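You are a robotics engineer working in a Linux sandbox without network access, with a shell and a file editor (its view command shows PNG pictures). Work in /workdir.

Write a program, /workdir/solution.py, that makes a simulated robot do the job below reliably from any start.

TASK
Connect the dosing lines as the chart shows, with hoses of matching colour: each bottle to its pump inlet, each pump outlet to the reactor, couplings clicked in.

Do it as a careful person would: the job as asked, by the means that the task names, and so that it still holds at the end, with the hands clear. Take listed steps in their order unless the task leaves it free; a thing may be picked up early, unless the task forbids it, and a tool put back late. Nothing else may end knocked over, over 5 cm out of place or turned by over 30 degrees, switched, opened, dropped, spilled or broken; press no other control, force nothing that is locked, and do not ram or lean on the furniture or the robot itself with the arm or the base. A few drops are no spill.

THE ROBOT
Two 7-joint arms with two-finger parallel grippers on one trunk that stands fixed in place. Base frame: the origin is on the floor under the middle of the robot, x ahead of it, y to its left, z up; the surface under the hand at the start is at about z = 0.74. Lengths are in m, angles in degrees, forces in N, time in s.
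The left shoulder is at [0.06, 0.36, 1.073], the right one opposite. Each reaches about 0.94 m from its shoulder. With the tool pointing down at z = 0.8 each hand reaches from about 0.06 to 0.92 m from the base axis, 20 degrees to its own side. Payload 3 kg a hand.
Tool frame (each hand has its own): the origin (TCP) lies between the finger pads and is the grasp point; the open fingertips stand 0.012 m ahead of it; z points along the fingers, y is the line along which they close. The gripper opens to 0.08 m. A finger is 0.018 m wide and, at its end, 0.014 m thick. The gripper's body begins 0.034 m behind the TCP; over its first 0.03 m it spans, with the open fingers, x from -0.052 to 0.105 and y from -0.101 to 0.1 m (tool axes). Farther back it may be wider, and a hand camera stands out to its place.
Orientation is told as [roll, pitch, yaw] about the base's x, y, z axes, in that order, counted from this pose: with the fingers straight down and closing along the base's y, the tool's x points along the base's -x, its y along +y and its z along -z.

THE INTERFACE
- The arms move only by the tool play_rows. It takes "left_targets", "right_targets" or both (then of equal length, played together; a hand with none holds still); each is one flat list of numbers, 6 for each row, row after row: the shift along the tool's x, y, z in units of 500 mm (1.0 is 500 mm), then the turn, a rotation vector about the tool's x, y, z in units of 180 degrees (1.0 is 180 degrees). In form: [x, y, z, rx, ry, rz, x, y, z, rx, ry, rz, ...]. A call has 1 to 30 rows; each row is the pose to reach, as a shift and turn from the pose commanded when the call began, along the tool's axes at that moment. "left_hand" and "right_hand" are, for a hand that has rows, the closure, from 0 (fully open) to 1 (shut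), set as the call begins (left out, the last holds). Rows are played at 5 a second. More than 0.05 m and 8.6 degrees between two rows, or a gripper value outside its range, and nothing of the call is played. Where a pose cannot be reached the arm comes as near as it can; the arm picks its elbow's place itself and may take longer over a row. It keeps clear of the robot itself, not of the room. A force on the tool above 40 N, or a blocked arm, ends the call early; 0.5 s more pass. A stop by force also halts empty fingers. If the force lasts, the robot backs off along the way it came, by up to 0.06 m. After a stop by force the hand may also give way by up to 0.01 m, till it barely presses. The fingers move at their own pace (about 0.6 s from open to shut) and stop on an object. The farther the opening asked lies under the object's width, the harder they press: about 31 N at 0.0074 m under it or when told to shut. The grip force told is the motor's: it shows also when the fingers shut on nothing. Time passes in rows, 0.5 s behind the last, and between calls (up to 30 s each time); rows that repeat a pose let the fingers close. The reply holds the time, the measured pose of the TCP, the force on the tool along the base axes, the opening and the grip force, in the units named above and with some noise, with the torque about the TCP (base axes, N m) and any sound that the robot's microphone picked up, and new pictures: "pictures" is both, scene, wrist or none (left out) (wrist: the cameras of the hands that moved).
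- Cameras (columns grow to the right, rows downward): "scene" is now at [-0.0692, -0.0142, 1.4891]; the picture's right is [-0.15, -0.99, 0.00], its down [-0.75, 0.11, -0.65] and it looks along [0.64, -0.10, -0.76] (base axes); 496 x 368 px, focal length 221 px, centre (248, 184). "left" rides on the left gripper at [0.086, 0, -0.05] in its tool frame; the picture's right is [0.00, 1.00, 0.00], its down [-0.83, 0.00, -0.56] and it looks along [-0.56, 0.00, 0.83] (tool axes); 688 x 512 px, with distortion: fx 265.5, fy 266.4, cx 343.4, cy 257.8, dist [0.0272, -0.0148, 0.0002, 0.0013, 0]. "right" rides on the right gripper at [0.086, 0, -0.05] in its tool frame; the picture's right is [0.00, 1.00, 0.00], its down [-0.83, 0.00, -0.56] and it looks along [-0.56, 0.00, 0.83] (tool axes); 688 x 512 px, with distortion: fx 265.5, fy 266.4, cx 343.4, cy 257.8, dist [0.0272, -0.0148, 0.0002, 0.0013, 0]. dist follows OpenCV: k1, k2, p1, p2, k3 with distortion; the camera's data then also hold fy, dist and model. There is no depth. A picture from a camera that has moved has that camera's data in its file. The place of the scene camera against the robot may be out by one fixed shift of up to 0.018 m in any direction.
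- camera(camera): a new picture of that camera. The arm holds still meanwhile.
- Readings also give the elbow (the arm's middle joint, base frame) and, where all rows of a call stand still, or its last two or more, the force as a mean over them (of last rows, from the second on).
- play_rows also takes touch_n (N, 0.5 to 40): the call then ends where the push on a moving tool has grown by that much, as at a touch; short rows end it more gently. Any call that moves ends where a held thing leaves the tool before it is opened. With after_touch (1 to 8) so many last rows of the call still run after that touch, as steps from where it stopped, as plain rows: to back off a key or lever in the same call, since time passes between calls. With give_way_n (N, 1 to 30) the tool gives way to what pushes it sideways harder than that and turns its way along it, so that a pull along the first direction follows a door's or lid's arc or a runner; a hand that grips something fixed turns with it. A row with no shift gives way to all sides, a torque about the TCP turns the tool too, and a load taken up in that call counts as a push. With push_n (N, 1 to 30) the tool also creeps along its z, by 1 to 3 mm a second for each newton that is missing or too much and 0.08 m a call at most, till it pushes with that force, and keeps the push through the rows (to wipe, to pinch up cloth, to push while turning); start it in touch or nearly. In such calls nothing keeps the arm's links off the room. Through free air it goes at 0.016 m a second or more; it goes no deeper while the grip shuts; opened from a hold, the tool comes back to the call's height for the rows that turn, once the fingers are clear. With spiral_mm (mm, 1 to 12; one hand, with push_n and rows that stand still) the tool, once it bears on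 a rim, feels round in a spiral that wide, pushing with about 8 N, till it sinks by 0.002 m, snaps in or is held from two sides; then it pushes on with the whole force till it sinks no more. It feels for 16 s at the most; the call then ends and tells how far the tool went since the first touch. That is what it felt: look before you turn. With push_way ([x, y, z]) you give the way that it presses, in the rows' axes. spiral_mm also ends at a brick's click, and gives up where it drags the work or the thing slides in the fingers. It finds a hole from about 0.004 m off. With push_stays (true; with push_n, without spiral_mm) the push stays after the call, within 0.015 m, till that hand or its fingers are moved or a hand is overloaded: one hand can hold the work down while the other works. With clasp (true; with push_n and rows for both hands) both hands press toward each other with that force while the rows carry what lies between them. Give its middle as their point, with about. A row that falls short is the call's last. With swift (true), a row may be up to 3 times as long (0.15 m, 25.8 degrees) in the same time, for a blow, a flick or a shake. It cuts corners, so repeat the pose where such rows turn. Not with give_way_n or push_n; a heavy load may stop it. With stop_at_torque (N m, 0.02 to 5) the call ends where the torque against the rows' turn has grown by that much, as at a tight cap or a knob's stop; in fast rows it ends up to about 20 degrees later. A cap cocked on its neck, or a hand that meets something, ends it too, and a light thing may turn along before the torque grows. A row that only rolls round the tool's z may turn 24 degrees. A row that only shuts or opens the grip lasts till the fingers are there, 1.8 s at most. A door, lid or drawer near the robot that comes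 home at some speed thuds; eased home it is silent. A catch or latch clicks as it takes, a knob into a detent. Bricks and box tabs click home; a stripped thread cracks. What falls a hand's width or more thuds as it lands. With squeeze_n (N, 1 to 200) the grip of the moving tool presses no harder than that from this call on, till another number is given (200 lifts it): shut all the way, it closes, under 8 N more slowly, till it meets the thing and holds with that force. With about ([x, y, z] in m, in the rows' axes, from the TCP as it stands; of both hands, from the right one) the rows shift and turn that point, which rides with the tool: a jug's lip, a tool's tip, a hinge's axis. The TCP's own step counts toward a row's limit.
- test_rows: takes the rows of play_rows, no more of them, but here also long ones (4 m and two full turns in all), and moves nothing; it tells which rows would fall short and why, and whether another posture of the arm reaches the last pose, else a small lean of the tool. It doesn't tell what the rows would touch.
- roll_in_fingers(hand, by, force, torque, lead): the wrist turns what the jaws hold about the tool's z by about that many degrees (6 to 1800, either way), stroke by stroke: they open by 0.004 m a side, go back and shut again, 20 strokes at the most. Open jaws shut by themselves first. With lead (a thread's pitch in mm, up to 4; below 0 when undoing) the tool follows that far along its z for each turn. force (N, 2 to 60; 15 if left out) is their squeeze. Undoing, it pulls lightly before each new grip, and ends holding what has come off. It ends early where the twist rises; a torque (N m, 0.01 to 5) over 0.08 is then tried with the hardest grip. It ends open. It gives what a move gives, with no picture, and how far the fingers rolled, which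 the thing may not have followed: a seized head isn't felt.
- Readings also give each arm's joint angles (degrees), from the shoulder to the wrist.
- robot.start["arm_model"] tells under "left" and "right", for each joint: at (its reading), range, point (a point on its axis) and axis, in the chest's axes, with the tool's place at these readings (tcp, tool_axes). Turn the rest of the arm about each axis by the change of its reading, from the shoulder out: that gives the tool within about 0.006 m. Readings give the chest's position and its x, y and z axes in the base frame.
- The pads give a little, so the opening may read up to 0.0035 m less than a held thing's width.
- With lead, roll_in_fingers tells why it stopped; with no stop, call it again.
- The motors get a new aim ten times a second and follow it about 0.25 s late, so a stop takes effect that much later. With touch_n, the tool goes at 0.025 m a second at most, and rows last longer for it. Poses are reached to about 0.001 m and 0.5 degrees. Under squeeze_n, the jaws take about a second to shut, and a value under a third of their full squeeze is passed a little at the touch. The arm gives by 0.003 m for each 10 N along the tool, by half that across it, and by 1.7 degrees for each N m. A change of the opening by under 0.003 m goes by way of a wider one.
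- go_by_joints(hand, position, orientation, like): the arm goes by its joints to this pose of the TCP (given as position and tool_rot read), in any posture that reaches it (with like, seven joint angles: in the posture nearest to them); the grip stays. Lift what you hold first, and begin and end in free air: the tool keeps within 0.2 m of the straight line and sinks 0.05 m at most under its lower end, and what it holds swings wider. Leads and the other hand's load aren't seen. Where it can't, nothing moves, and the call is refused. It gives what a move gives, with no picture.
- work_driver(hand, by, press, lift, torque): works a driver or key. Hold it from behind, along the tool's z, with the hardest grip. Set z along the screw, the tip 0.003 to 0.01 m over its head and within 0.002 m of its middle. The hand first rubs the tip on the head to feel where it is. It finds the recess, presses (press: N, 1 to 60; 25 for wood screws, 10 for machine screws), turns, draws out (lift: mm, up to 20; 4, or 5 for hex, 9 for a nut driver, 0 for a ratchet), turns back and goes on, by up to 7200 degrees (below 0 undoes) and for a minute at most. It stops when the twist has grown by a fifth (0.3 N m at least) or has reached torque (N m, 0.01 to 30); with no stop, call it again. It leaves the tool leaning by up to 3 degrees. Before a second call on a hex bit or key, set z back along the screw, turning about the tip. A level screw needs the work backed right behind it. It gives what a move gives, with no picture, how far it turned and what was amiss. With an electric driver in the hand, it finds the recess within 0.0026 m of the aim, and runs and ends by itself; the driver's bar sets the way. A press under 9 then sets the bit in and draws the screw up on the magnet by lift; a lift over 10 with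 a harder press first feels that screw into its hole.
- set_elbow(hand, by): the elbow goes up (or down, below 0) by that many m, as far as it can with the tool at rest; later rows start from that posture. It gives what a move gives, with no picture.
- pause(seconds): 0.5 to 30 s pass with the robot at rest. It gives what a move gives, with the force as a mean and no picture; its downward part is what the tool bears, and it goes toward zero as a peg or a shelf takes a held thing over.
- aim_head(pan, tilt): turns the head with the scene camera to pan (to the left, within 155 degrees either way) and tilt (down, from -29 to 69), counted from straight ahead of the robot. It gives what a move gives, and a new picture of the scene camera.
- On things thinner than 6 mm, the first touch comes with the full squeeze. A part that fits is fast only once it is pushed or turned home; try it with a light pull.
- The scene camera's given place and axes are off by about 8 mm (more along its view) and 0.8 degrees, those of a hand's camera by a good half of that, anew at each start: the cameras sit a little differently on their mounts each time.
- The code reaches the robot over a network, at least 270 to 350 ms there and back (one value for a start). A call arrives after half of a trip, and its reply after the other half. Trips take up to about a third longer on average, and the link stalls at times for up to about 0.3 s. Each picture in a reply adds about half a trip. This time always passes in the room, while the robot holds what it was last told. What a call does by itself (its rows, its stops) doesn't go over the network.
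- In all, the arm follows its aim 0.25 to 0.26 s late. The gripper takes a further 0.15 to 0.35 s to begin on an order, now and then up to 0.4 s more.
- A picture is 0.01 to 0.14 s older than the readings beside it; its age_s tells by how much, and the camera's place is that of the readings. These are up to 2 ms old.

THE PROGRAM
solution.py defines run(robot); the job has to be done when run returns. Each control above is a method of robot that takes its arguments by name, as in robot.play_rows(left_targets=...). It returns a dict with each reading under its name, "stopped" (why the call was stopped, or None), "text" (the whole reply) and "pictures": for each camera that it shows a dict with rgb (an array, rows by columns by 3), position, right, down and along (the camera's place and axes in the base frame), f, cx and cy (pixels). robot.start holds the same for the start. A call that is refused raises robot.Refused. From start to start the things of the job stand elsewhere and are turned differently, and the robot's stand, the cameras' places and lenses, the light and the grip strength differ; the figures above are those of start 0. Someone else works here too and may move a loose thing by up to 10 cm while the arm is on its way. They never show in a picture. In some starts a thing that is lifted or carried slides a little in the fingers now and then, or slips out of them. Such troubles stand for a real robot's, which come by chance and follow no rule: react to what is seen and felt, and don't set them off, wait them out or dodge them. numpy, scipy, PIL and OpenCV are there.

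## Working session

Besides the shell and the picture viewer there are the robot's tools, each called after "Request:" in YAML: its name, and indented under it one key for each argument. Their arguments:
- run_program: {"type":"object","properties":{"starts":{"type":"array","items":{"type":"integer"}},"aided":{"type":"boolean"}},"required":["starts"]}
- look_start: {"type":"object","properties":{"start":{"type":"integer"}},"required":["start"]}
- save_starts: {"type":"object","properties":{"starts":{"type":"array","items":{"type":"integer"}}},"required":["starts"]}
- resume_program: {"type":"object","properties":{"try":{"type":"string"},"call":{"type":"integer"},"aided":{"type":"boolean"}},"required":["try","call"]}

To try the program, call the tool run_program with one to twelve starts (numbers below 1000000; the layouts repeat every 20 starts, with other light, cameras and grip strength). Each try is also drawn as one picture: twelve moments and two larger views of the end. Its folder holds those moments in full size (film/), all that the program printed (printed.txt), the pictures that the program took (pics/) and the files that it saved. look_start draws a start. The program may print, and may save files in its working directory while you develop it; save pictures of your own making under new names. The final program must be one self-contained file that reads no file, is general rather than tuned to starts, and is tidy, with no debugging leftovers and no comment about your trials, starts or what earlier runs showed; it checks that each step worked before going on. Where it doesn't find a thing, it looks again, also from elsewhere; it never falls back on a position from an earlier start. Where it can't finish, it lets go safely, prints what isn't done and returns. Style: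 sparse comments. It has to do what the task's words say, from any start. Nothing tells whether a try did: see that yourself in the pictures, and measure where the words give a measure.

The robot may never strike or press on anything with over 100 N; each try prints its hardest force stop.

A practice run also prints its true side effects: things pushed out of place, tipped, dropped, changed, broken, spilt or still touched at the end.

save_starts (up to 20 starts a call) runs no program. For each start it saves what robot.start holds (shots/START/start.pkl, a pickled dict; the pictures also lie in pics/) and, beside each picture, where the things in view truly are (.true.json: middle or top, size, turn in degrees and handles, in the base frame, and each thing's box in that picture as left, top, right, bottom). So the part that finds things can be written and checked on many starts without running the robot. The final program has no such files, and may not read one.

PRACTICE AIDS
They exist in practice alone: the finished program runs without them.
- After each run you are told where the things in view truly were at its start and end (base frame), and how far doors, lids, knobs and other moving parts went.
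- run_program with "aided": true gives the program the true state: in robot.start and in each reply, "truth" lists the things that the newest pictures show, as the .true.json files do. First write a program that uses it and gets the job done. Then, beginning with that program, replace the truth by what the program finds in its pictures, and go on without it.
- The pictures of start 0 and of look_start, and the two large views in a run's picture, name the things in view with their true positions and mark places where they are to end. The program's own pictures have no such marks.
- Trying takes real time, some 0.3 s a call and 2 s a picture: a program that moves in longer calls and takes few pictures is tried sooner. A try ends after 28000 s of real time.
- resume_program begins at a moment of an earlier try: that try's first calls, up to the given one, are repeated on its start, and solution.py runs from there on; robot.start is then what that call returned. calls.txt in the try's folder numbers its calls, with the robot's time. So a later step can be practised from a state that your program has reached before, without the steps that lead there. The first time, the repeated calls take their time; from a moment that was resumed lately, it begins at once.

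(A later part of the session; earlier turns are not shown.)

```bash
cd /workdir && cat src/e_job.py
```

```text
UPRIGHT = np.array([14, -35, -15, 140, -10, 75, -85])
ASLANT = np.array([67, -12, -20, 142, 68, 18, -85])
SURVEY = ((110, 15, 0.27), (180, 0, 0.25), (230, -10, 0.25), (270, -50, 0.22))
SECOND_SURVEY = ((160, 25, 0.25), (135, -5, 0.22), (205, -25, 0.22))
LOOKOUTS = ((0, 0.3, -15), (0, 0.22, 0), (0.12, 0.42, -15))
FREE = 1.13
HALF_OPEN = 0.6

# arc: from the tube's end to the grip, below 0 on the coupling; skew: the hand's turn against the hose;
# twist: its turn between the grip and the hand-over.
Pick = namedtuple("Pick", "side arc lean skew grip twist")


def picks_on(hose, side, arc, lean, skew):
    """A grip on a lying hose, once for each way in which the hand can turn to it."""
    k = round((COUPLING + arc) / 0.005)
    if k + 4 >= len(hose):
        return []
    way = hose[max(k - 4, 0)] - hose[k + 4]
    azimuth = np.degrees(np.arctan2(way[1], way[0])) + skew
    grip = hose[k - 1:k + 2].mean(0) + 0.007 * Z, axes(azimuth, lean)
    twist = (azimuth - mirrored(side, 85)) % 360
    return [Pick(side, arc, lean, skew, grip, t) for t in (twist, twist - 360) if abs(t) < 260]


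class Job:
    """Azimuths are given as for the left hand and mirrored for the right one."""

    def __init__(self, robot):
        self.body = Body(robot)
        self.rig = None
        self.held = {}
        self.azimuth = {}
        self.unfit = set()
        self.failed = []

    def holding(self, side):
        gap = self.body.gap(side) if self.body.now[side + "_grasp_force"] > 3 else 0
        return "tube" if 0.0025 < gap < 0.008 else "coupling" if 0.0125 < gap < 0.018 else None

    def tried(self, action, *arguments, **options):
        """Runs a step whose failure can be lived with."""
        try:
            action(*arguments, **options)
            return True
        except Trouble as trouble:
            print(trouble)
            return False

    def rise(self, sides, height=FREE):
        poses = {side: self.body.pose(side) for side in sides}
        paths = {side: [shifted(pose, (height - pose[0][2]) * Z)] for side, pose in poses.items() if pose[0][2] < height - 0.02}
        if paths:
            self.tried(self.body.move, paths)

    def go(self, side, pose, like):
        """Brings an empty hand to a pose above the work."""
        self.rise([side], FREE - 0.02)
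        for detour in ([], [(shifted(pose, 0.1 * Z), like)], [(shifted(self.aside(side), 0.05 * Z), UPRIGHT)]):
            if all(self.tried(self.body.swing, side, *stop) for stop in detour + [(pose, like)]):
                return
        self.body.move({side: [pose]})

    def aside(self, side, y=0.0):
        """A pose that keeps this hand away from the other one's work at y."""
        return np.array([0.45, SIGN[side] * max(0.35, SIGN[side] * y + 0.4), FREE + 0.02]), axes(mirrored(side, 90), 0)

    # Finding the ports

    def survey(self):
        sights = []

        def note(side, view):
            sights.append((side, view, find_bores(view)))

        def spots():
            found = []
            for _, view, bores in sights:
                for colour, pixel in bores:
                    point = view.on_level(pixel, SURFACE + PORT_HEIGHT)[0]
                    if all(c != colour or np.linalg.norm(p - point) > 0.04 for c, p in found):
                        found.append((colour, point))
            return np.array([point for _, point in found])

        for side in SIDES:
            note(side, self.body.view(side, self.body.robot.start))
        for x, y in ((0.55, 0), (0.7, 0), (0.55, 0.25), (0.55, -0.25), (0.7, 0.25), (0.7, -0.25)):
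            if len(spots()) < 4:
                side = "left" if y >= 0 else "right"
                self.go(OTHER[side], self.aside(OTHER[side], y), UPRIGHT)
                self.tried(self.body.move, {side: [view_pose(np.array([x, y, SURFACE + PORT_HEIGHT]), 180, 0, 0.33)]})
                note(side, self.body.look(side))
        if len(spots()) < 4:
            raise Trouble("no ports found")

        for views in (SURVEY, SECOND_SURVEY):
            for side in SIDES:
                self.go(OTHER[side], self.aside(OTHER[side], np.median(spots()[:, 1]) - 0.05 * SIGN[side]), UPRIGHT)
                for azimuth, lean, distance in views:
                    pose = view_pose(np.median(spots(), axis=0), mirrored(side, azimuth), lean, distance)
                    self.tried(self.body.move, {side: [pose]}, step=0.04, settle=3)
                    note(side, self.body.look(side))
            ports, fix = adjust(sights, self.body.fix)
            if all(sum(c == colour for c, _ in ports) == 4 for colour in COLOURS):
                self.body.fix, self.rig = fix, Rig(ports)
                return
        raise Trouble(f"only {len(ports)} ports could be told apart")

    # Lifting a hose

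    def meeting(self, taker):
        """Where a coupling should hang for this hand to take it."""
        return np.array([np.clip(self.rig.centre[0] - 0.19, 0.40, 0.48), -0.05 * SIGN[taker], 1.05])

    def showing(self, giver, arc=0.06):
        """The pose in which a hand that holds the tube lets the far coupling hang at the meeting place."""
        return self.meeting(OTHER[giver]) + [0.007, 0.075 * SIGN[giver], TUBE - arc], axes(mirrored(giver, 85), 0)

    def home(self, side, lookout=LOOKOUTS[0]):
        ahead, out, lean = lookout
        place = np.array([max(0.38, self.rig.centre[0] - 0.19) + ahead, self.rig.centre[1] + out * SIGN[side], FREE])
        self.go(side, (place, axes(mirrored(side, 90), lean)), UPRIGHT)

    def pick_paths(self, pick):
        """The way down to where the tube is seen again, and the way up from the grip."""
        grip, shown = pick.grip, self.showing(pick.side, pick.arc)
        inward = (shown[0] - grip[0]) * [0.5, 1, 0]
        inward[1] = np.clip(inward[1], -0.08, 0.08)
        hover = shifted(grip, max(pick.arc - 0.06, 0) * unit(grip[1][:, 0] * [1, 1, 0]) - 0.12 * grip[1][:, 2])
        clear = shifted(grip, 0.31 * Z + inward)
        turning = clear[0] + (shown[0] - clear[0]) * [0.5, 0.5, 0.8], turn(Z, pick.twist / 2) @ shown[1]
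        return [shifted(grip, 0.36 * Z + 1.3 * inward), hover], [shifted(grip, 0.1 * Z), clear, turning, shown]

    def room(self, pick):
        down, up = self.pick_paths(pick)
        obstacles = np.vstack([self.rig.hard(), self.rig.soft()])
        return min(clearance(pose, obstacles).min() for pose in (down[1], pick.grip, up[0]))

    def choose_pick(self, line, views):
        """The easiest grip on a hose of this colour that the arm can make, and the posture to begin it in."""
        hoses = [hose for view in views for hose in find_hoses(view, line.colour, self.rig)]
        others = cKDTree(np.vstack([self.rig.centre] + [hose for view in views for colour in COLOURS if colour != line.colour
                                                        for hose in find_hoses(view, colour, self.rig)]))

        def cost(pick):
            place = pick.grip[0]
            reach = np.linalg.norm(place[:2] - self.body.arms[pick.side].points[0, :2])
            failed = [(np.linalg.norm(f.grip[0] - place), f.side == pick.side) for f in self.failed]
            return (abs(pick.twist) / 40 + abs(pick.arc - 0.06) * 40 + abs(pick.lean) / 12 + abs(pick.skew) / 6
                    + max(reach - 0.45, 0) * 8 + 0.3 * (pick.side != line.inner) + 8 * (others.query(place)[0] < 0.032)
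                    + sum(4 * (apart < 0.06 and same) + 4 * (apart < 0.015) for apart, same in failed))

        ways = list(product(SIDES, (0.06, 0.045, 0.08, 0.1, 0.03, -0.02), (0, 15, -15), (0, 45, -45)))
        ranked = [(cost(pick) + 4 * (len(hose) < 60), pick) for hose in hoses for way in ways for pick in picks_on(hose, *way)]
        for _, pick in sorted(ranked, key=lambda r: r[0]):
            if self.room(pick) > 0.012:
                arm, (down, up) = self.body.arms[pick.side], self.pick_paths(pick)
                usual = arm.follow(arm.toward(UPRIGHT[None], up[-1], 15)[0], up[:0:-1] + down[:1])[0][0]
                posture, margin = arm.best_start(usual, down + [pick.grip] + up)
                if margin > 4:
                    return pick, posture
        return None

    def pick(self, line):
        for lookout in LOOKOUTS:
            for side in SIDES:
                self.tried(self.home, side, lookout)
            choice = self.choose_pick(line, [self.body.look(side) for side in SIDES])
            if choice:
                self.failed.append(choice[0])
                self.lift(line, *choice)
                return
        raise Trouble("no hose found that can be gripped")

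    def lift(self, line, planned, posture):
        body, side = self.body, planned.side
        down, _ = self.pick_paths(planned)
        away = self.aside(OTHER[side], planned.grip[0][1])
        if SIGN[side] * (body.pose(OTHER[side])[0][1] - away[0][1]) > 0.05:
            self.go(OTHER[side], away, UPRIGHT)
        self.go(side, down[0], posture)
        body.move({side: down[1:]}, settle=2, **{side + "_hand": 0.35 if planned.skew else 0.65})

        again = [pick for hose in find_hoses(body.look(side), line.colour, self.rig) for pick in picks_on(hose, *planned[:4])
                 if np.linalg.norm(pick.grip[0] - planned.grip[0]) < 0.05 and abs(pick.twist - planned.twist) < 20]
        pick = next((pick for pick in again if self.room(pick) > 0.006), None)
        if not pick:
            raise Trouble("the hose does not lie where it was seen")
        body.move({side: [shifted(pick.grip, 0.03 * Z), shifted(pick.grip, 0.014 * Z)]}, step=0.015, settle=1)
        body.call("play_rows", **{side + "_targets": body.rows(side, between(body.pose(side), shifted(pick.grip, -0.01 * Z), 30))}, touch_n=3)
        body.move({side: [shifted(body.pose(side), 0.0012 * Z)]})
        body.grip(side, 1.0, squeeze_n=15)
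        if self.holding(side) != ("tube" if pick.arc > 0 else "coupling"):
            body.grip(side, HALF_OPEN)
            raise Trouble("the fingers missed the hose")
        body.move({side: self.pick_paths(pick)[1]})

    # Taking the couplings

    def carrying(self, side, point, azimuth):
        """The pose that holds this hand's coupling upright with its shoulder at the point."""
        if side not in self.held:
            return hold_pose(point, mirrored(side, azimuth))
        shoulder, slant = self.held[side]
        frame = axes(mirrored(side, azimuth), min(slant, 45.5))
        return point - frame @ shoulder, frame

    def raised(self, giver):
        return self.carrying(giver, self.meeting(OTHER[giver]) + [0, 0.08 * SIGN[giver], 0.235], 100)

    def sight(self, side, colour, guess, reach):
        for _ in range(2):
            coupling, quality = find_coupling(self.body.look(side), colour, guess, reach)
            if quality > 0.45:
                return plumbed(coupling)
        raise Trouble("the hanging coupling is not seen")

    def seat(self, side, coupling):
        """A coupling's shoulder in the tool's axes and its slant to the fingers."""
        place, frame = self.body.pose(side)
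        axis = coupling[1][:, 2] @ frame
        return (coupling[0] - place) @ frame * [1, 0, 1], np.degrees(np.arctan2(axis[0], axis[2]))

    def measure(self, side, colour):
        """Looks whether the coupling has slid in the fingers; small changes in depth are partly noise."""
        if self.holding(side) != "coupling":
            raise Trouble(f"the {side} hand has lost its coupling")
        view, (place, frame) = self.body.look(side), self.body.pose(side)
        shoulder, slant = self.held[side]
        guess = place + frame @ shoulder, frame @ turn(Y, slant)

        def fit(slid, shift, tilt):
            found, agreement = fit_coupling(view, colour, (guess[0] + slid * guess[1][:, 2], guess[1]), shift, tilt)
            between_pads = np.linalg.norm(np.cross(found[0] - place, found[1][:, 2])) < 0.018
            return found, agreement * between_pads

        coupling, quality = fit(0, 0.004, 2)
        if quality < 0.45:
            wider = [fit(slid, 0.006, 8) for slid in (0, 0.007, -0.007)]
            coupling, quality = max(wider + [(coupling, quality + 0.05)], key=lambda f: f[1])
        if quality > 0.25:
            seen = self.seat(side, coupling)
            depth, _, slid = (seen[0] - shoulder) @ turn(Y, slant)
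            trust = 0.6 if abs(depth) < 0.003 and abs(seen[1] - slant) < 5 else 1
            self.held[side] = shoulder + turn(Y, slant) @ [trust * depth, 0, slid], slant + trust * (seen[1] - slant)

    def check_hold(self, line, side):
        self.measure(side, line.colour)
        shoulder, slant = self.held[side]
        room = clearance(self.entry(line, side)[2], self.rig.hard()).min()
        if not (room > 0.0005 and 0.017 < shoulder @ turn(Y, slant)[:, 2] < 0.034 and 35 < slant < 52):
            self.unfit.add(side)
            raise Trouble(f"the coupling has slid in the {side} hand")

    def let_go(self, side):
        """Opens a hand and draws it off the hose."""
        self.body.grip(side, 0.4)
        self.held.pop(side, None)
        self.body.move({side: [shifted(self.body.pose(side), [0, 0.1 * SIGN[side], 0.05])]})

    def approach(self, side):
        """Two poses on the way to the meeting place, and the grip there."""
        grip, out = hold_pose(self.meeting(side), mirrored(side, 105)), heading(mirrored(side, 105))
        return [shifted(grip, 0.19 * out + 0.06 * Z), shifted(grip, 0.1 * out), grip]

    def search(self, side, colour):
        """The coupling that hangs near the meeting place; a hose that shows none is put down."""
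        far, near, _ = self.approach(side)
        for pose in (near, far, shifted(far, 0.08 * Z)):
            self.body.move({side: [pose]}, settle=3, **{side + "_hand": 0.4})
            with suppress(Trouble):
                return self.sight(side, colour, (self.meeting(side), HANGING), 0.13)
        self.put_down()
        raise Trouble("no coupling hangs where it should")

    def hand_over(self, line):
        body = self.body
        giver = max(SIDES, key=lambda side: (self.holding(side) == "coupling", self.holding(side) == "tube"))
        taker, first = OTHER[giver], self.holding(giver) == "tube"
        place, out = self.meeting(taker), heading(mirrored(taker, 105))
        if not self.holding(giver):
            raise Trouble("the hose has slipped out of the fingers")
        if self.holding(taker):
            self.let_go(taker)
        self.held.pop(taker, None)
        if not first:
            self.rise([giver], 1.2)
            body.move({giver: [self.raised(giver)]})
        approach = self.approach(taker)
        later = [self.raised(taker)] * first + self.route(line, taker) + self.entry(line, taker)
        self.go(taker, approach[0], body.arms[taker].best_start(ASLANT, approach + later)[0])

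        coupling = self.search(taker, line.colour)
        if np.linalg.norm(coupling[0] - place) > 0.025:
            body.move({giver: [shifted(body.pose(giver), place - coupling[0])], taker: [approach[1]]}, step=0.02, settle=10)
            coupling = self.sight(taker, line.colour, (place, coupling[1]), 0.05)
        for distance, reach in ((0.04, 0.03), (0, 0.015)):
            body.move({taker: [shifted(self.taking(taker, coupling), distance * out)]}, step=0.015, settle=2)
            coupling = self.sight(taker, line.colour, coupling, reach)
        if steps(body.pose(taker), self.taking(taker, coupling), 0.002, 10) > 1:
            body.move({taker: [self.taking(taker, coupling)]}, step=0.005, settle=1)
        self.held[taker] = self.seat(taker, coupling)
        body.grip(taker, 1.0, squeeze_n=200)
        if self.holding(taker) != "coupling":
            self.let_go(taker)
            raise Trouble("the fingers missed the coupling")
        self.measure(taker, line.colour)

    def taking(self, side, coupling):
        return hold_pose(coupling[0], mirrored(side, 105), coupling[1][:, 2])

    # Plugging in

    def route(self, line, side):
        """The poses by which a hand brings its coupling near its port; the pump's hand comes low from the side."""
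        azimuth = self.azimuth[side]
        pump, across = line.ports[line.inner], SIGN[line.outer]
        front = np.array([self.rig.centre[0] - 0.14, across * max(across * pump[1] + 0.05, 0), 1.0])
        low = np.array([self.rig.centre[0] - 0.12, pump[1] + across * 0.05, pump[2] + 0.057])
        out = heading(mirrored(side, azimuth))
        if side == line.inner:
            stops = (front, 95), (low, 105), (pump + 0.045 * Z + 0.035 * out, azimuth)
        else:
            beside = 0.15 * across * Y
            stops = (front + beside + 0.05 * Z, 100), (low + beside + 0.12 * Z, 100), (line.ports[side] + 0.13 * Z + 0.04 * out, azimuth)
        return [self.carrying(side, *stop) for stop in stops]

    def entry(self, line, side):
        """Near the port, over it, in it, and two poses on the way out."""
        azimuth = self.azimuth[side]
        out = heading(mirrored(side, azimuth))
        offsets = (0.045, 0.02), (0.02, 0), (0, 0), (0.02, 0.015), (0.05, 0.05)
        return [self.carrying(side, line.ports[side] + up * Z + back * out, azimuth) for up, back in offsets]

    def choose_azimuths(self, line):
        hard, soft = self.rig.hard(), self.rig.soft()

        def score(side, azimuth, usual):
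            self.azimuth[side] = azimuth
            entry = self.entry(line, side)
            room = min(clearance(pose, hard).min() for pose in entry)
            pressed = np.clip(0.008 - clearance(entry[2], soft), 0, 0.02).sum()
            path = [self.carrying(side, self.meeting(side), 105)] + self.route(line, side) + entry
            margin = self.body.arms[side].best_start(ASLANT, path)[1]
            return 6000 * min(room - 0.004, 0) + min(margin, 10) - 40 * pressed - 0.03 * abs(azimuth - usual)

        self.azimuth = {line.inner: max(range(120, 170, 5), key=lambda a: score(line.inner, a, 140)),
                        line.outer: max(range(55, 120, 10), key=lambda a: score(line.outer, a, 95))}

    def carry(self, line):
        self.body.move({side: self.route(line, side)[:2] for side in SIDES}, step=0.025, settle=1)
        for side in SIDES:
            self.check_hold(line, side)
        self.body.move({side: self.route(line, side)[2:] for side in SIDES}, step=0.025)

    def push_in(self, line, side):
        """Pushes the coupling down until it is heard to click at the right depth."""
        body = self.body
        over, seated = self.entry(line, side)[1:3]
        body.move({side: [over]}, step=0.012, settle=3)
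        free, clicks = body.load(side), body.clicks

        def deep():
            return body.pose(side)[0][2] < seated[0][2] + 0.005

        def press(force, spiral):
            body.call("play_rows", **{side + "_targets": [0.0] * 30}, push_n=force, spiral_mm=spiral,
                      push_way=(-Z @ body.pose(side)[1]).tolist())
            return deep() and body.clicks > clicks

        if press(18, 5) or deep() and press(22, 1):
            return
        place, frame = body.pose(side)
        self.tried(body.move, {side: [(np.r_[place[:2], over[0][2]], frame)]}, step=0.005, settle=4)
        if body.load(side) < free + 0.9:
            raise Trouble("no click")
        # The bottles stand loose: one that comes up with the coupling is set down at once.
        if not (press(22, 1) or press(26, 1)):
            print(f"The {line} holds fast, but no click was heard.")

    def plug(self, line, side):
        for _ in range(3):
            self.tried(self.body.move, {side: [self.entry(line, side)[0]]}, step=0.025, settle=1)
            self.check_hold(line, side)
            if self.tried(self.push_in, line, side):
                line.plugged.add(side)
                self.leave(line, side)
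                return
        self.unfit.add(side)
        raise Trouble("the coupling does not click in")

    def leave(self, line, side):
        """Opens a hand at its port and takes it up and away."""
        body = self.body
        self.tried(body.grip, side, HALF_OPEN)
        way_out = [pose for pose in self.entry(line, side)[3:] if pose[0][2] > body.pose(side)[0][2]]
        self.held.pop(side, None)
        if way_out:
            self.tried(body.move, {side: way_out}, step=0.022)
        arm, q, out = body.arms[side], body.joints(side), heading(mirrored(side, self.azimuth[side]))
        ways = [arm.stiff_path(q, 0.21 * Z + back * out + 0.04 * SIGN[side] * Y, give) for back in (0.04, 0) for give in (0.3, 0, 0.6)]
        self.tried(body.move, {side: max(ways, key=lambda way: min(arm.follow(q, way)[1][0], 12))[1:]}, step=0.035)

    # Starting over

    def unplug(self, line):
        """Takes the pump's end out again, to get hold of the hose."""
        body, side = self.body, line.inner
        self.go(line.outer, self.aside(line.outer, self.rig.centre[1]), UPRIGHT)
        self.held.clear()
        path = self.approach(side)[:2] + self.route(line, side) + self.entry(line, side)[:1:-1]
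        self.go(side, path[0], body.arms[side].best_start(ASLANT, path)[0])
        try:
            body.move({side: path[1:-2]}, step=0.025, **{side + "_hand": HALF_OPEN})
            body.move({side: path[-2:]}, step=0.01, settle=2)
            self.held[side] = self.seat(side, (line.ports[side], HANGING))
            body.grip(side, 1.0, squeeze_n=200)
            if self.holding(side) != "coupling":
                raise Trouble("the fingers missed the plugged coupling")
            body.move({side: [shifted(body.pose(side), 0.03 * Z)]}, step=0.003)
        except Trouble:
            self.leave(line, side)
            raise
        line.plugged.clear()
        self.back_out(line, [side])

    def back_out(self, line, sides):
        """Brings hands back from the rig by the way they came."""
        paths = {}
        for side in sides:
            stops, place = self.route(line, side), self.body.pose(side)[0]
            paths[side] = stops[np.argmin([np.linalg.norm(stop[0] - place) for stop in stops])::-1]
        self.tried(self.body.move, paths, step=0.025)

    def put_down(self):
        """Lays a hose that is still held on the table and opens the hands."""
        body = self.body
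        holders = [side for side in SIDES if self.holding(side)]
        for side in holders[1:]:
            self.tried(self.let_go, side)
        for side in holders[:1]:
            self.tried(self.go, OTHER[side], self.aside(OTHER[side]), UPRIGHT)
            self.rise([side], 1.2)
            x, frame = self.meeting(side)[0], body.pose(side)[1]
            path = [(np.array([x, self.rig.centre[1] + SIGN[side] * y, self.rig.table + z]), frame)
                    for y, z in ((0.1, 0.35), (0.27, 0.17), (0.38, 0.06))]
            self.tried(body.move, {side: path}, step=0.02)
        for side in SIDES:
            self.tried(body.grip, side, HALF_OPEN)
        self.held.clear()
        self.rise(SIDES)

    # The whole job

    def work(self, line):
        if line.plugged:
            self.unplug(line)
        if not any(map(self.holding, SIDES)):
            self.pick(line)
        while not all(self.holding(side) == "coupling" for side in SIDES):
            self.hand_over(line)
        self.unfit.clear()
        try:
            self.carry(line)
            self.plug(line, line.inner)
            self.plug(line, line.outer)
        except Trouble:
            if line.plugged:
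                self.leave(line, line.outer)
            else:
                self.back_out(line, SIDES)
                if all(map(self.holding, SIDES)):
                    self.let_go(self.unfit.pop() if self.unfit else line.inner)
            raise

    def connect(self, line):
        self.choose_azimuths(line)
        self.failed.clear()
        if not any(self.tried(self.work, line) for _ in range(8)):
            self.put_down()

    def inspect(self):
        """Takes the hands clear and looks whether a port that should be plugged shows its bore."""
        for side in SIDES:
            self.tried(self.home, side)
        for view in map(self.body.look, SIDES):
            for (colour, pixel), line, side in product(find_bores(view), self.rig.lines, SIDES):
                if colour == line.colour and np.linalg.norm(view.project(line.ports[side])[0] - pixel) < 3:
                    line.plugged.discard(side)

    def run(self):
        if not self.tried(self.survey):
            print("Not done: no line is connected.")
            return
        for line in self.rig.lines:
            self.connect(line)
        self.tried(self.inspect)
        for line in self.rig.lines:
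            if len(line.plugged) < 2:
                print(f"Not done: the {line}.")


def run(robot):
    Job(robot).run()
```

```bash
cd /workdir && cat src/a_geo.py src/b_see.py
```

```text
"""Connects the dosing lines: every bottle to its pump inlet, every pump outlet to the reactor.

One hand lifts a hose by its tube, the hands take its two couplings as they dangle, and each
plugs its end in. The pump's rows are done from the back to the front.
"""
from collections import namedtuple
from contextlib import suppress
from itertools import product

import cv2
import numpy as np
from scipy import ndimage
from scipy.optimize import least_squares
from scipy.sparse.csgraph import connected_components, dijkstra
from scipy.spatial import cKDTree
from scipy.spatial.transform import Rotation

SIDES = ("left", "right")
OTHER = {"left": "right", "right": "left"}
SIGN = {"left": 1, "right": -1}
X, Y, Z = np.eye(3)
TOOL_DOWN = np.diag([-1.0, 1.0, -1.0])
HANGING = np.diag([1.0, -1.0, -1.0])
CAMERA = np.array([0.086, 0, -0.05])

SURFACE = 0.74
PORT_HEIGHT = 0.1133
TUBE = 0.31
COUPLING = 0.035
NOSE = 0.015
BODY = np.array([[r * np.cos(a), r * np.sin(a), -z] for r, z in ((0.00817, 0), (0.00817, 0.025), (0.0057, 0.027))
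                 for a in np.radians(22.5 + 45 * np.arange(8))])

# A coupling is held aslant: steeper, the hand meets the hose; flatter, its camera meets the pump.
SLANT = 44.0
GRIP_BACK = 0.0245
GRIP_OUT = 0.008


class Trouble(Exception):
    """A step did not go as planned."""


def unit(v):
    return np.asarray(v, float) / np.linalg.norm(v)


def turn(axis, degrees):
    return Rotation.from_rotvec(unit(axis) * np.radians(degrees)).as_matrix()


def rotvec(matrix):
    return Rotation.from_matrix(matrix).as_rotvec()


def heading(azimuth):
    return np.array([np.cos(np.radians(azimuth)), np.sin(np.radians(azimuth)), 0.0])


def mirrored(side, azimuth):
    """An azimuth given for the left hand, as it is for this hand."""
    return azimuth if side == "left" else 360 - azimuth


def axes(azimuth, lean):
    """Tool axes with the camera toward the azimuth and the wrist leaning that way."""
    return turn(Z, azimuth - 180) @ turn(Y, -lean) @ TOOL_DOWN


def shifted(pose, by):
    return pose[0] + by, pose[1]


def steps(a, b, step, angle):
    return int(max(np.linalg.norm(b[0] - a[0]) / step, np.degrees(np.linalg.norm(rotvec(a[1].T @ b[1]))) / angle)) + 1


def between(a, b, n):
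    """n even steps from one pose to another."""
    t = np.arange(1, n + 1)[:, None] / n
    return list(zip(a[0] + t * (b[0] - a[0]), a[1] @ Rotation.from_rotvec(t * rotvec(a[1].T @ b[1])).as_matrix()))


def hold_pose(shoulder, azimuth, axis=-Z):
    """Tool pose that grips a coupling from the azimuth; the axis points toward the coupling's tip."""
    out = unit(heading(azimuth) - axis * (heading(azimuth) @ axis))
    c, s = np.cos(np.radians(SLANT)), np.sin(np.radians(SLANT))
    x, z = s * axis + c * out, c * axis - s * out
    return shoulder - GRIP_BACK * axis + GRIP_OUT * out, np.column_stack([x, np.cross(z, x), z])


def view_pose(target, azimuth, lean, distance):
    tool = axes(azimuth, lean)
    return target - tool @ (distance * np.array([-0.56, 0, 0.83]) + CAMERA), tool


HAND = [(np.array(middle), np.array(half), turn(Y, tilt)) for middle, half, tilt in (
    ((0, 0, -0.047), (0.020, 0.100, 0.013), 0),
    ((0, 0, -0.085), (0.032, 0.102, 0.025), 0),
    ((0, 0, -0.190), (0.055, 0.055, 0.080), 0),
    ((-0.042, 0, -0.075), (0.011, 0.035, 0.028), 0),
    ((0.060, 0, -0.080), (0.030, 0.008, 0.008), 0),
    ((0.095, 0, -0.070), (0.0125, 0.021, 0.0125), -34))]


def clearance(pose, points):
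    """Distance of each point from the hand's body, camera and wrist; below zero inside them."""
    local = (points - pose[0]) @ pose[1]
    best = np.full(len(points), np.inf)
    for middle, half, frame in HAND:
        d = np.abs((local - middle) @ frame) - half
        best = np.minimum(best, np.linalg.norm(np.maximum(d, 0), axis=1) + np.minimum(d.max(1), 0))
    return best


# Per colour: hue, its tolerance, and the mix of log channels in which a tube stands out, with the least contrast.
COLOURS = {"red": (0, 18, (1, -1, 0), 0.22),
           "yellow": (50, 16, (0.5, 0.5, -1), 0.22),
           "blue": (219, 20, (-1, 0, 1), 0.14)}
EDGE_POINTS = 120


def white_balance(picture):
    """Gains for the three channels that make the picture's commonest grey neutral."""
    rgb = np.asarray(picture["rgb"])[::3, ::3].reshape(-1, 3)
    logs = np.log(rgb[(rgb.min(1) > 30) & (rgb.max(1) < 245)].astype(np.float32))
    tints, cast = logs - logs[:, 1:2], np.zeros(3, np.float32)
    for radius in (0.3, 0.2, 0.1, 0.1, 0.07, 0.07):
        near = tints[np.linalg.norm(tints - cast, axis=1) < radius]
        cast = np.median(near, axis=0) if len(near) else cast
    return np.exp(-cast)


class View:
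    """A picture with its camera; fix is the camera's error: shift and turn in its own axes, shift in the base's."""

    def __init__(self, picture, fix, gains):
        self.rgb = np.asarray(picture["rgb"], np.float32) * gains
        self.lens = np.array([[picture["f"], 0, picture["cx"] - 0.5],
                              [0, picture.get("fy", picture["f"]), picture["cy"] - 0.5], [0, 0, 1.0]])
        self.dist = np.array(picture.get("dist", np.zeros(5)), float)
        told = np.column_stack([picture["right"], picture["down"], picture["along"]])
        self.told = np.array(picture["position"], float), Rotation.from_matrix(told).as_matrix()
        self.mount(fix)
        self.hue, self.sat, self.val = cv2.split(cv2.cvtColor(self.rgb / 255, cv2.COLOR_RGB2HSV))

    def mount(self, fix):
        self.place = self.told[0] + self.told[1] @ fix[:3] + fix[6:]
        self.axes = self.told[1] @ Rotation.from_rotvec(fix[3:6]).as_matrix()

    def project(self, points):
        c = (np.atleast_2d(points) - self.place) @ self.axes
        x, y = (c[:, :2] / np.maximum(c[:, 2:], 1e-3)).T
        k1, k2, p1, p2, k3 = self.dist
        r2 = np.minimum(x * x + y * y, 3.0)
        gain = 1 + r2 * (k1 + r2 * (k2 + r2 * k3))
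        u = x * gain + 2 * p1 * x * y + p2 * (r2 + 2 * x * x)
        v = y * gain + p1 * (r2 + 2 * y * y) + 2 * p2 * x * y
        return np.column_stack([u, v]) * np.diag(self.lens)[:2] + self.lens[:2, 2]

    def rays(self, pixels):
        flat = cv2.undistortPoints(np.reshape(pixels, (-1, 1, 2)).astype(float), self.lens, self.dist)[:, 0]
        d = np.column_stack([flat, np.ones(len(flat))]) @ self.axes.T
        return d / np.linalg.norm(d, axis=1, keepdims=True)

    def on_level(self, pixels, z):
        d = self.rays(pixels)
        return self.place + d * ((z - self.place[2]) / np.minimum(d[:, 2:], -1e-3))

    def mask(self, colour, saturation):
        hue, tolerance = COLOURS[colour][:2]
        return (np.abs((self.hue - hue + 180) % 360 - 180) < tolerance) & (self.sat > saturation) & (self.val > 0.06)

    def hose_mask(self, colour):
        mix, least = COLOURS[colour][2:]
        tint = np.log(cv2.GaussianBlur(self.rgb, (0, 0), 0.7) + 4) @ np.float32(mix)
        ground = cv2.medianBlur(np.clip(tint * 100 + 128, 0, 255).astype(np.uint8), 61) / 100 - 1.28
        return self.mask(colour, 0.55) | self.mask(colour, 0.3 if colour == "yellow" else 0.22) & (tint - ground > least)


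def find_bores(view):
    """Grey spots that are wholly ringed by one of the colours, as (colour, pixel)."""
    found = []
    chroma = view.sat * view.val
    for colour in COLOURS:
        collar = view.mask(colour, 0.5) & (view.val > 0.12)
        holes, _ = ndimage.label(ndimage.binary_fill_holes(collar) & ~collar)
        for i, box in enumerate(ndimage.find_objects(holes)):
            box = tuple(slice(max(s.start - 4, 0), s.stop + 4) for s in box)
            hole = holes[box] == i + 1
            if hole.sum() < 6 or view.sat[box][hole].min() > 0.38:
                continue
            wide = ndimage.binary_dilation(hole, iterations=2)
            ring = np.median(chroma[box][wide & ~ndimage.binary_dilation(hole)])
            weight = np.clip((0.8 - chroma[box] / ring) / 0.5, 0, 1) * wide
            if weight.sum() >= 4:
                row, column = ndimage.center_of_mass(weight)
                found.append((colour, np.array([column + box[1].start, row + box[0].start])))
    return found


def adjust(sights, fix):
    """The ports as (colour, point) and a better fix for each hand's camera, from sights (side, view, bores)."""
    ports = []
    for k, (_, view, bores) in enumerate(sights):
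        for colour, pixel in bores:
            point = view.on_level(pixel, SURFACE + PORT_HEIGHT)[0]
            same = [p for p in ports if p[0] == colour and np.linalg.norm(p[1] - point) < 0.03]
            if same:
                same[0][2][k] = pixel
            else:
                ports.append((colour, point, {k: pixel}))
    ports = [p for p in ports if len(p[2]) >= 3]
    if not ports:
        return [], fix
    seen = np.array([[k in p[2] for p in ports] for k in range(len(sights))])
    pixels = np.array([[p[2].get(k, (0, 0)) for p in ports] for k in range(len(sights))])

    def fixes(x):
        return {side: fix[side] + change for side, change in zip(SIDES, x[:18].reshape(2, 9))}

    def misses(x):
        for side, view, _ in sights:
            view.mount(fixes(x)[side])
        return (np.array([view.project(x[18:].reshape(-1, 3)) for _, view, _ in sights]) - pixels) * seen[..., None]

    usual = np.tile(np.repeat([0.006, 0.012, 0.0003], 3), 2)
    x = np.concatenate([np.zeros(18)] + [p[1] for p in ports])
    x = least_squares(lambda x: np.concatenate([misses(x).ravel() / 0.2, x[:18] / usual]), x, loss="soft_l1", x_scale=0.001).x
    agree = ((np.linalg.norm(misses(x), axis=2) < 1.5) & seen).sum(0)
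    points = x[18:].reshape(-1, 3)
    good = (agree >= 3) & (np.abs(points[:, 2] - np.median(points[:, 2])) < 0.01)
    return [(p[0], point) for p, point, ok in zip(ports, points, good) if ok], fixes(x)


def outline(view, pose):
    """Corners of a coupling's outline in the picture, its sides and their outward normals."""
    pixels = view.project(pose[0] + BODY @ pose[1].T)
    hull = pixels[cv2.convexHull(pixels.astype(np.float32), returnPoints=False)[:, 0]]
    side = np.roll(hull, -1, 0) - hull
    return hull, side, side[:, ::-1] * [1, -1] / np.maximum(np.linalg.norm(side, axis=1, keepdims=True), 1e-9)


def edge_points(view, mask, pose, reach):
    """Where the colour ends, looked for across the outline."""
    hull, side, normal = outline(view, pose)
    ends = np.concatenate([[0], np.cumsum(np.linalg.norm(side, axis=1))])
    at = np.linspace(0, ends[-1], EDGE_POINTS, endpoint=False)
    k = np.minimum(np.searchsorted(ends, at, "right") - 1, len(side) - 1)
    start = hull[k] + side[k] * ((at - ends[k]) / np.maximum(ends[k + 1] - ends[k], 1e-9))[:, None]
    t = np.arange(-reach - 2, reach + 2.1, 0.5)
    line = (start[:, None] + t[:, None] * normal[k][:, None]).astype(np.float32)
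    rgb, inside = (cv2.remap(a, line[..., 0], line[..., 1], cv2.INTER_CUBIC) for a in (view.rgb, mask))
    change = np.linalg.norm(np.gradient(rgb, axis=1), axis=2)
    score = change[:, 4:-4] * np.clip(inside[:, :-8], 0, 1) * np.clip(1.3 - inside[:, 8:], 0.3, 1)
    near = score.argmax(1)[:, None] + np.arange(2, 7)
    weight = np.take_along_axis(change, near, 1)
    weight = np.clip(weight - 0.6 * weight.max(1, keepdims=True), 0, None) + 1e-9
    return (start + normal[k] * ((weight * t[near]).sum(1) / weight.sum(1))[:, None])[score.max(1) > 5]


def fit_coupling(view, colour, guess, shift, tilt):
    """The pose (shoulder, axes) that fits the picture, and the share of its outline that agrees with it.

    shift (m) and tilt (degrees) tell how far the guess may be out.
    """
    spread = np.array([shift] * 3 + [np.radians(tilt)] * 2 + [0.17])
    mask = view.mask(colour, 0.3).astype(np.float32)

    def fit(frame):
        def posed(x):
            return guess[0] + x[:3] * spread[:3], frame @ Rotation.from_rotvec(x[3:] * spread[3:]).as_matrix()

        def misses(x):
            hull, _, normal = outline(view, posed(x))
            return (edge @ normal.T - (normal * hull).sum(1)).max(1)

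        x = np.zeros(6)
        for reach, soft in ((9, 4.0), (5, 2.0), (3, 0.7), (2, 0.5)):
            edge = edge_points(view, mask, posed(x), reach)
            if len(edge) < 20:
                return guess, 0.0
            x = least_squares(lambda x: np.concatenate([np.arctan(misses(x) / soft) * soft, x]), x, max_nfev=15).x
        return posed(x), np.clip(1 - (misses(x) / 1.5) ** 2, 0, None).sum() / EDGE_POINTS

    return max((fit(guess[1] @ turn(Z, roll)) for roll in (0, 15, 30)), key=lambda f: f[1])


def find_coupling(view, colour, guess, reach):
    """The best fit of a coupling within reach of the guess; on a kinked hose it may point far from plumb."""
    half = BODY[:, 2].min() / 2 * Z
    middle = guess[0] + guess[1] @ half
    depth = max((middle - view.place) @ view.axes[:, 2], 0.05)
    scale = view.lens[0, 0] / depth
    size = 2 * int(0.004 * scale) + 1
    mask = cv2.morphologyEx(view.mask(colour, 0.35).astype(np.uint8), cv2.MORPH_CLOSE, np.ones((3, 3)))
    mask = cv2.morphologyEx(mask, cv2.MORPH_OPEN, cv2.getStructuringElement(cv2.MORPH_ELLIPSE, (size, size)))
    _, _, stats, pixels = cv2.connectedComponentsWithStats(mask)
    spots = []
    for area, pixel in zip(stats[1:, 4] / scale ** 2 / 0.00043, pixels[1:]):
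        ray = view.rays(pixel)[0]
        spots.append(view.place + ray * depth / np.sqrt(area) / (ray @ view.axes[:, 2]))
    spots = [p for p in sorted(spots, key=lambda p: np.linalg.norm(p - middle))[:3] if np.linalg.norm(p - middle) < reach + 0.02]

    def best(middles, frames, tilt):
        fits = [fit_coupling(view, colour, (p - frame @ half, frame), 0.01, tilt) for p in middles for frame in frames]
        near = [fit for fit in fits if np.linalg.norm(fit[0][0] + fit[0][1] @ half - middle) < reach]
        return max(near + [(guess, 0.0)], key=lambda fit: fit[1])

    found, quality = best(spots + [middle], [guess[1]], 3.5)
    if quality < 0.88:
        middles = [found[0] + found[1] @ half] if quality > 0.4 else spots
        tilted, agreement = best(middles, [turn(heading(a), 35) @ HANGING for a in range(0, 360, 60)], 15)
        if agreement > max(quality + 0.08, 0.65):
            return tilted, agreement
    return found, quality


def plumbed(coupling):
    """A coupling that seems to hang nearly straight is taken as plumb: one picture tells a small tilt poorly."""
    axis = coupling[1][:, 2]
    if -axis[2] < np.cos(np.radians(6)):
        return coupling
    return coupling[0] + (axis + Z) * BODY[:, 2].min() / 2, HANGING


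def strands(points, cell=0.003, gap=0.016):
    """Centre lines, in steps of 5 mm, that start at a coupling of a hose in this cloud of points."""
    if len(points) < 30:
        return []
    cells = np.unique(np.round(points / cell), axis=0) * cell
    tree = cKDTree(cells)
    graph = tree.sparse_distance_matrix(tree, gap).tocsr()
    _, labels = connected_components(graph, directed=False)
    lines = []
    for label in np.flatnonzero(np.bincount(labels) >= 30):
        part = np.flatnonzero(labels == label)
        there = dijkstra(graph, False, part[0])[part]
        there = dijkstra(graph, False, part[there.argmax()])[part]
        back = dijkstra(graph, False, part[there.argmax()])[part]
        length = there.max()
        if length < 0.065:
            continue
        at = np.arange(0, length, 0.005)
        weight = np.exp(-0.5 * ((at[:, None] - there) / 0.004) ** 2) * (there + back < length + 0.012)
        line, bulk = weight @ cells[part] / weight.sum(1, keepdims=True), weight.sum(1)
        for way in (1, -1):
            if bulk[::way][1:5].mean() > 1.35 * np.median(bulk[::way][9:25]):
                lines.append(line[::way])
    return lines


def find_hoses(view, colour, rig):
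    """The centre lines of the loose hoses that the picture shows on the table."""
    pixels = np.argwhere(view.hose_mask(colour))[:, ::-1]
    if not len(pixels):
        return []
    points = view.on_level(pixels, rig.table + 0.012)
    return strands(points[(np.linalg.norm(points - view.place, axis=1) < 0.75) & ~rig.hides(view.place, points)])
```

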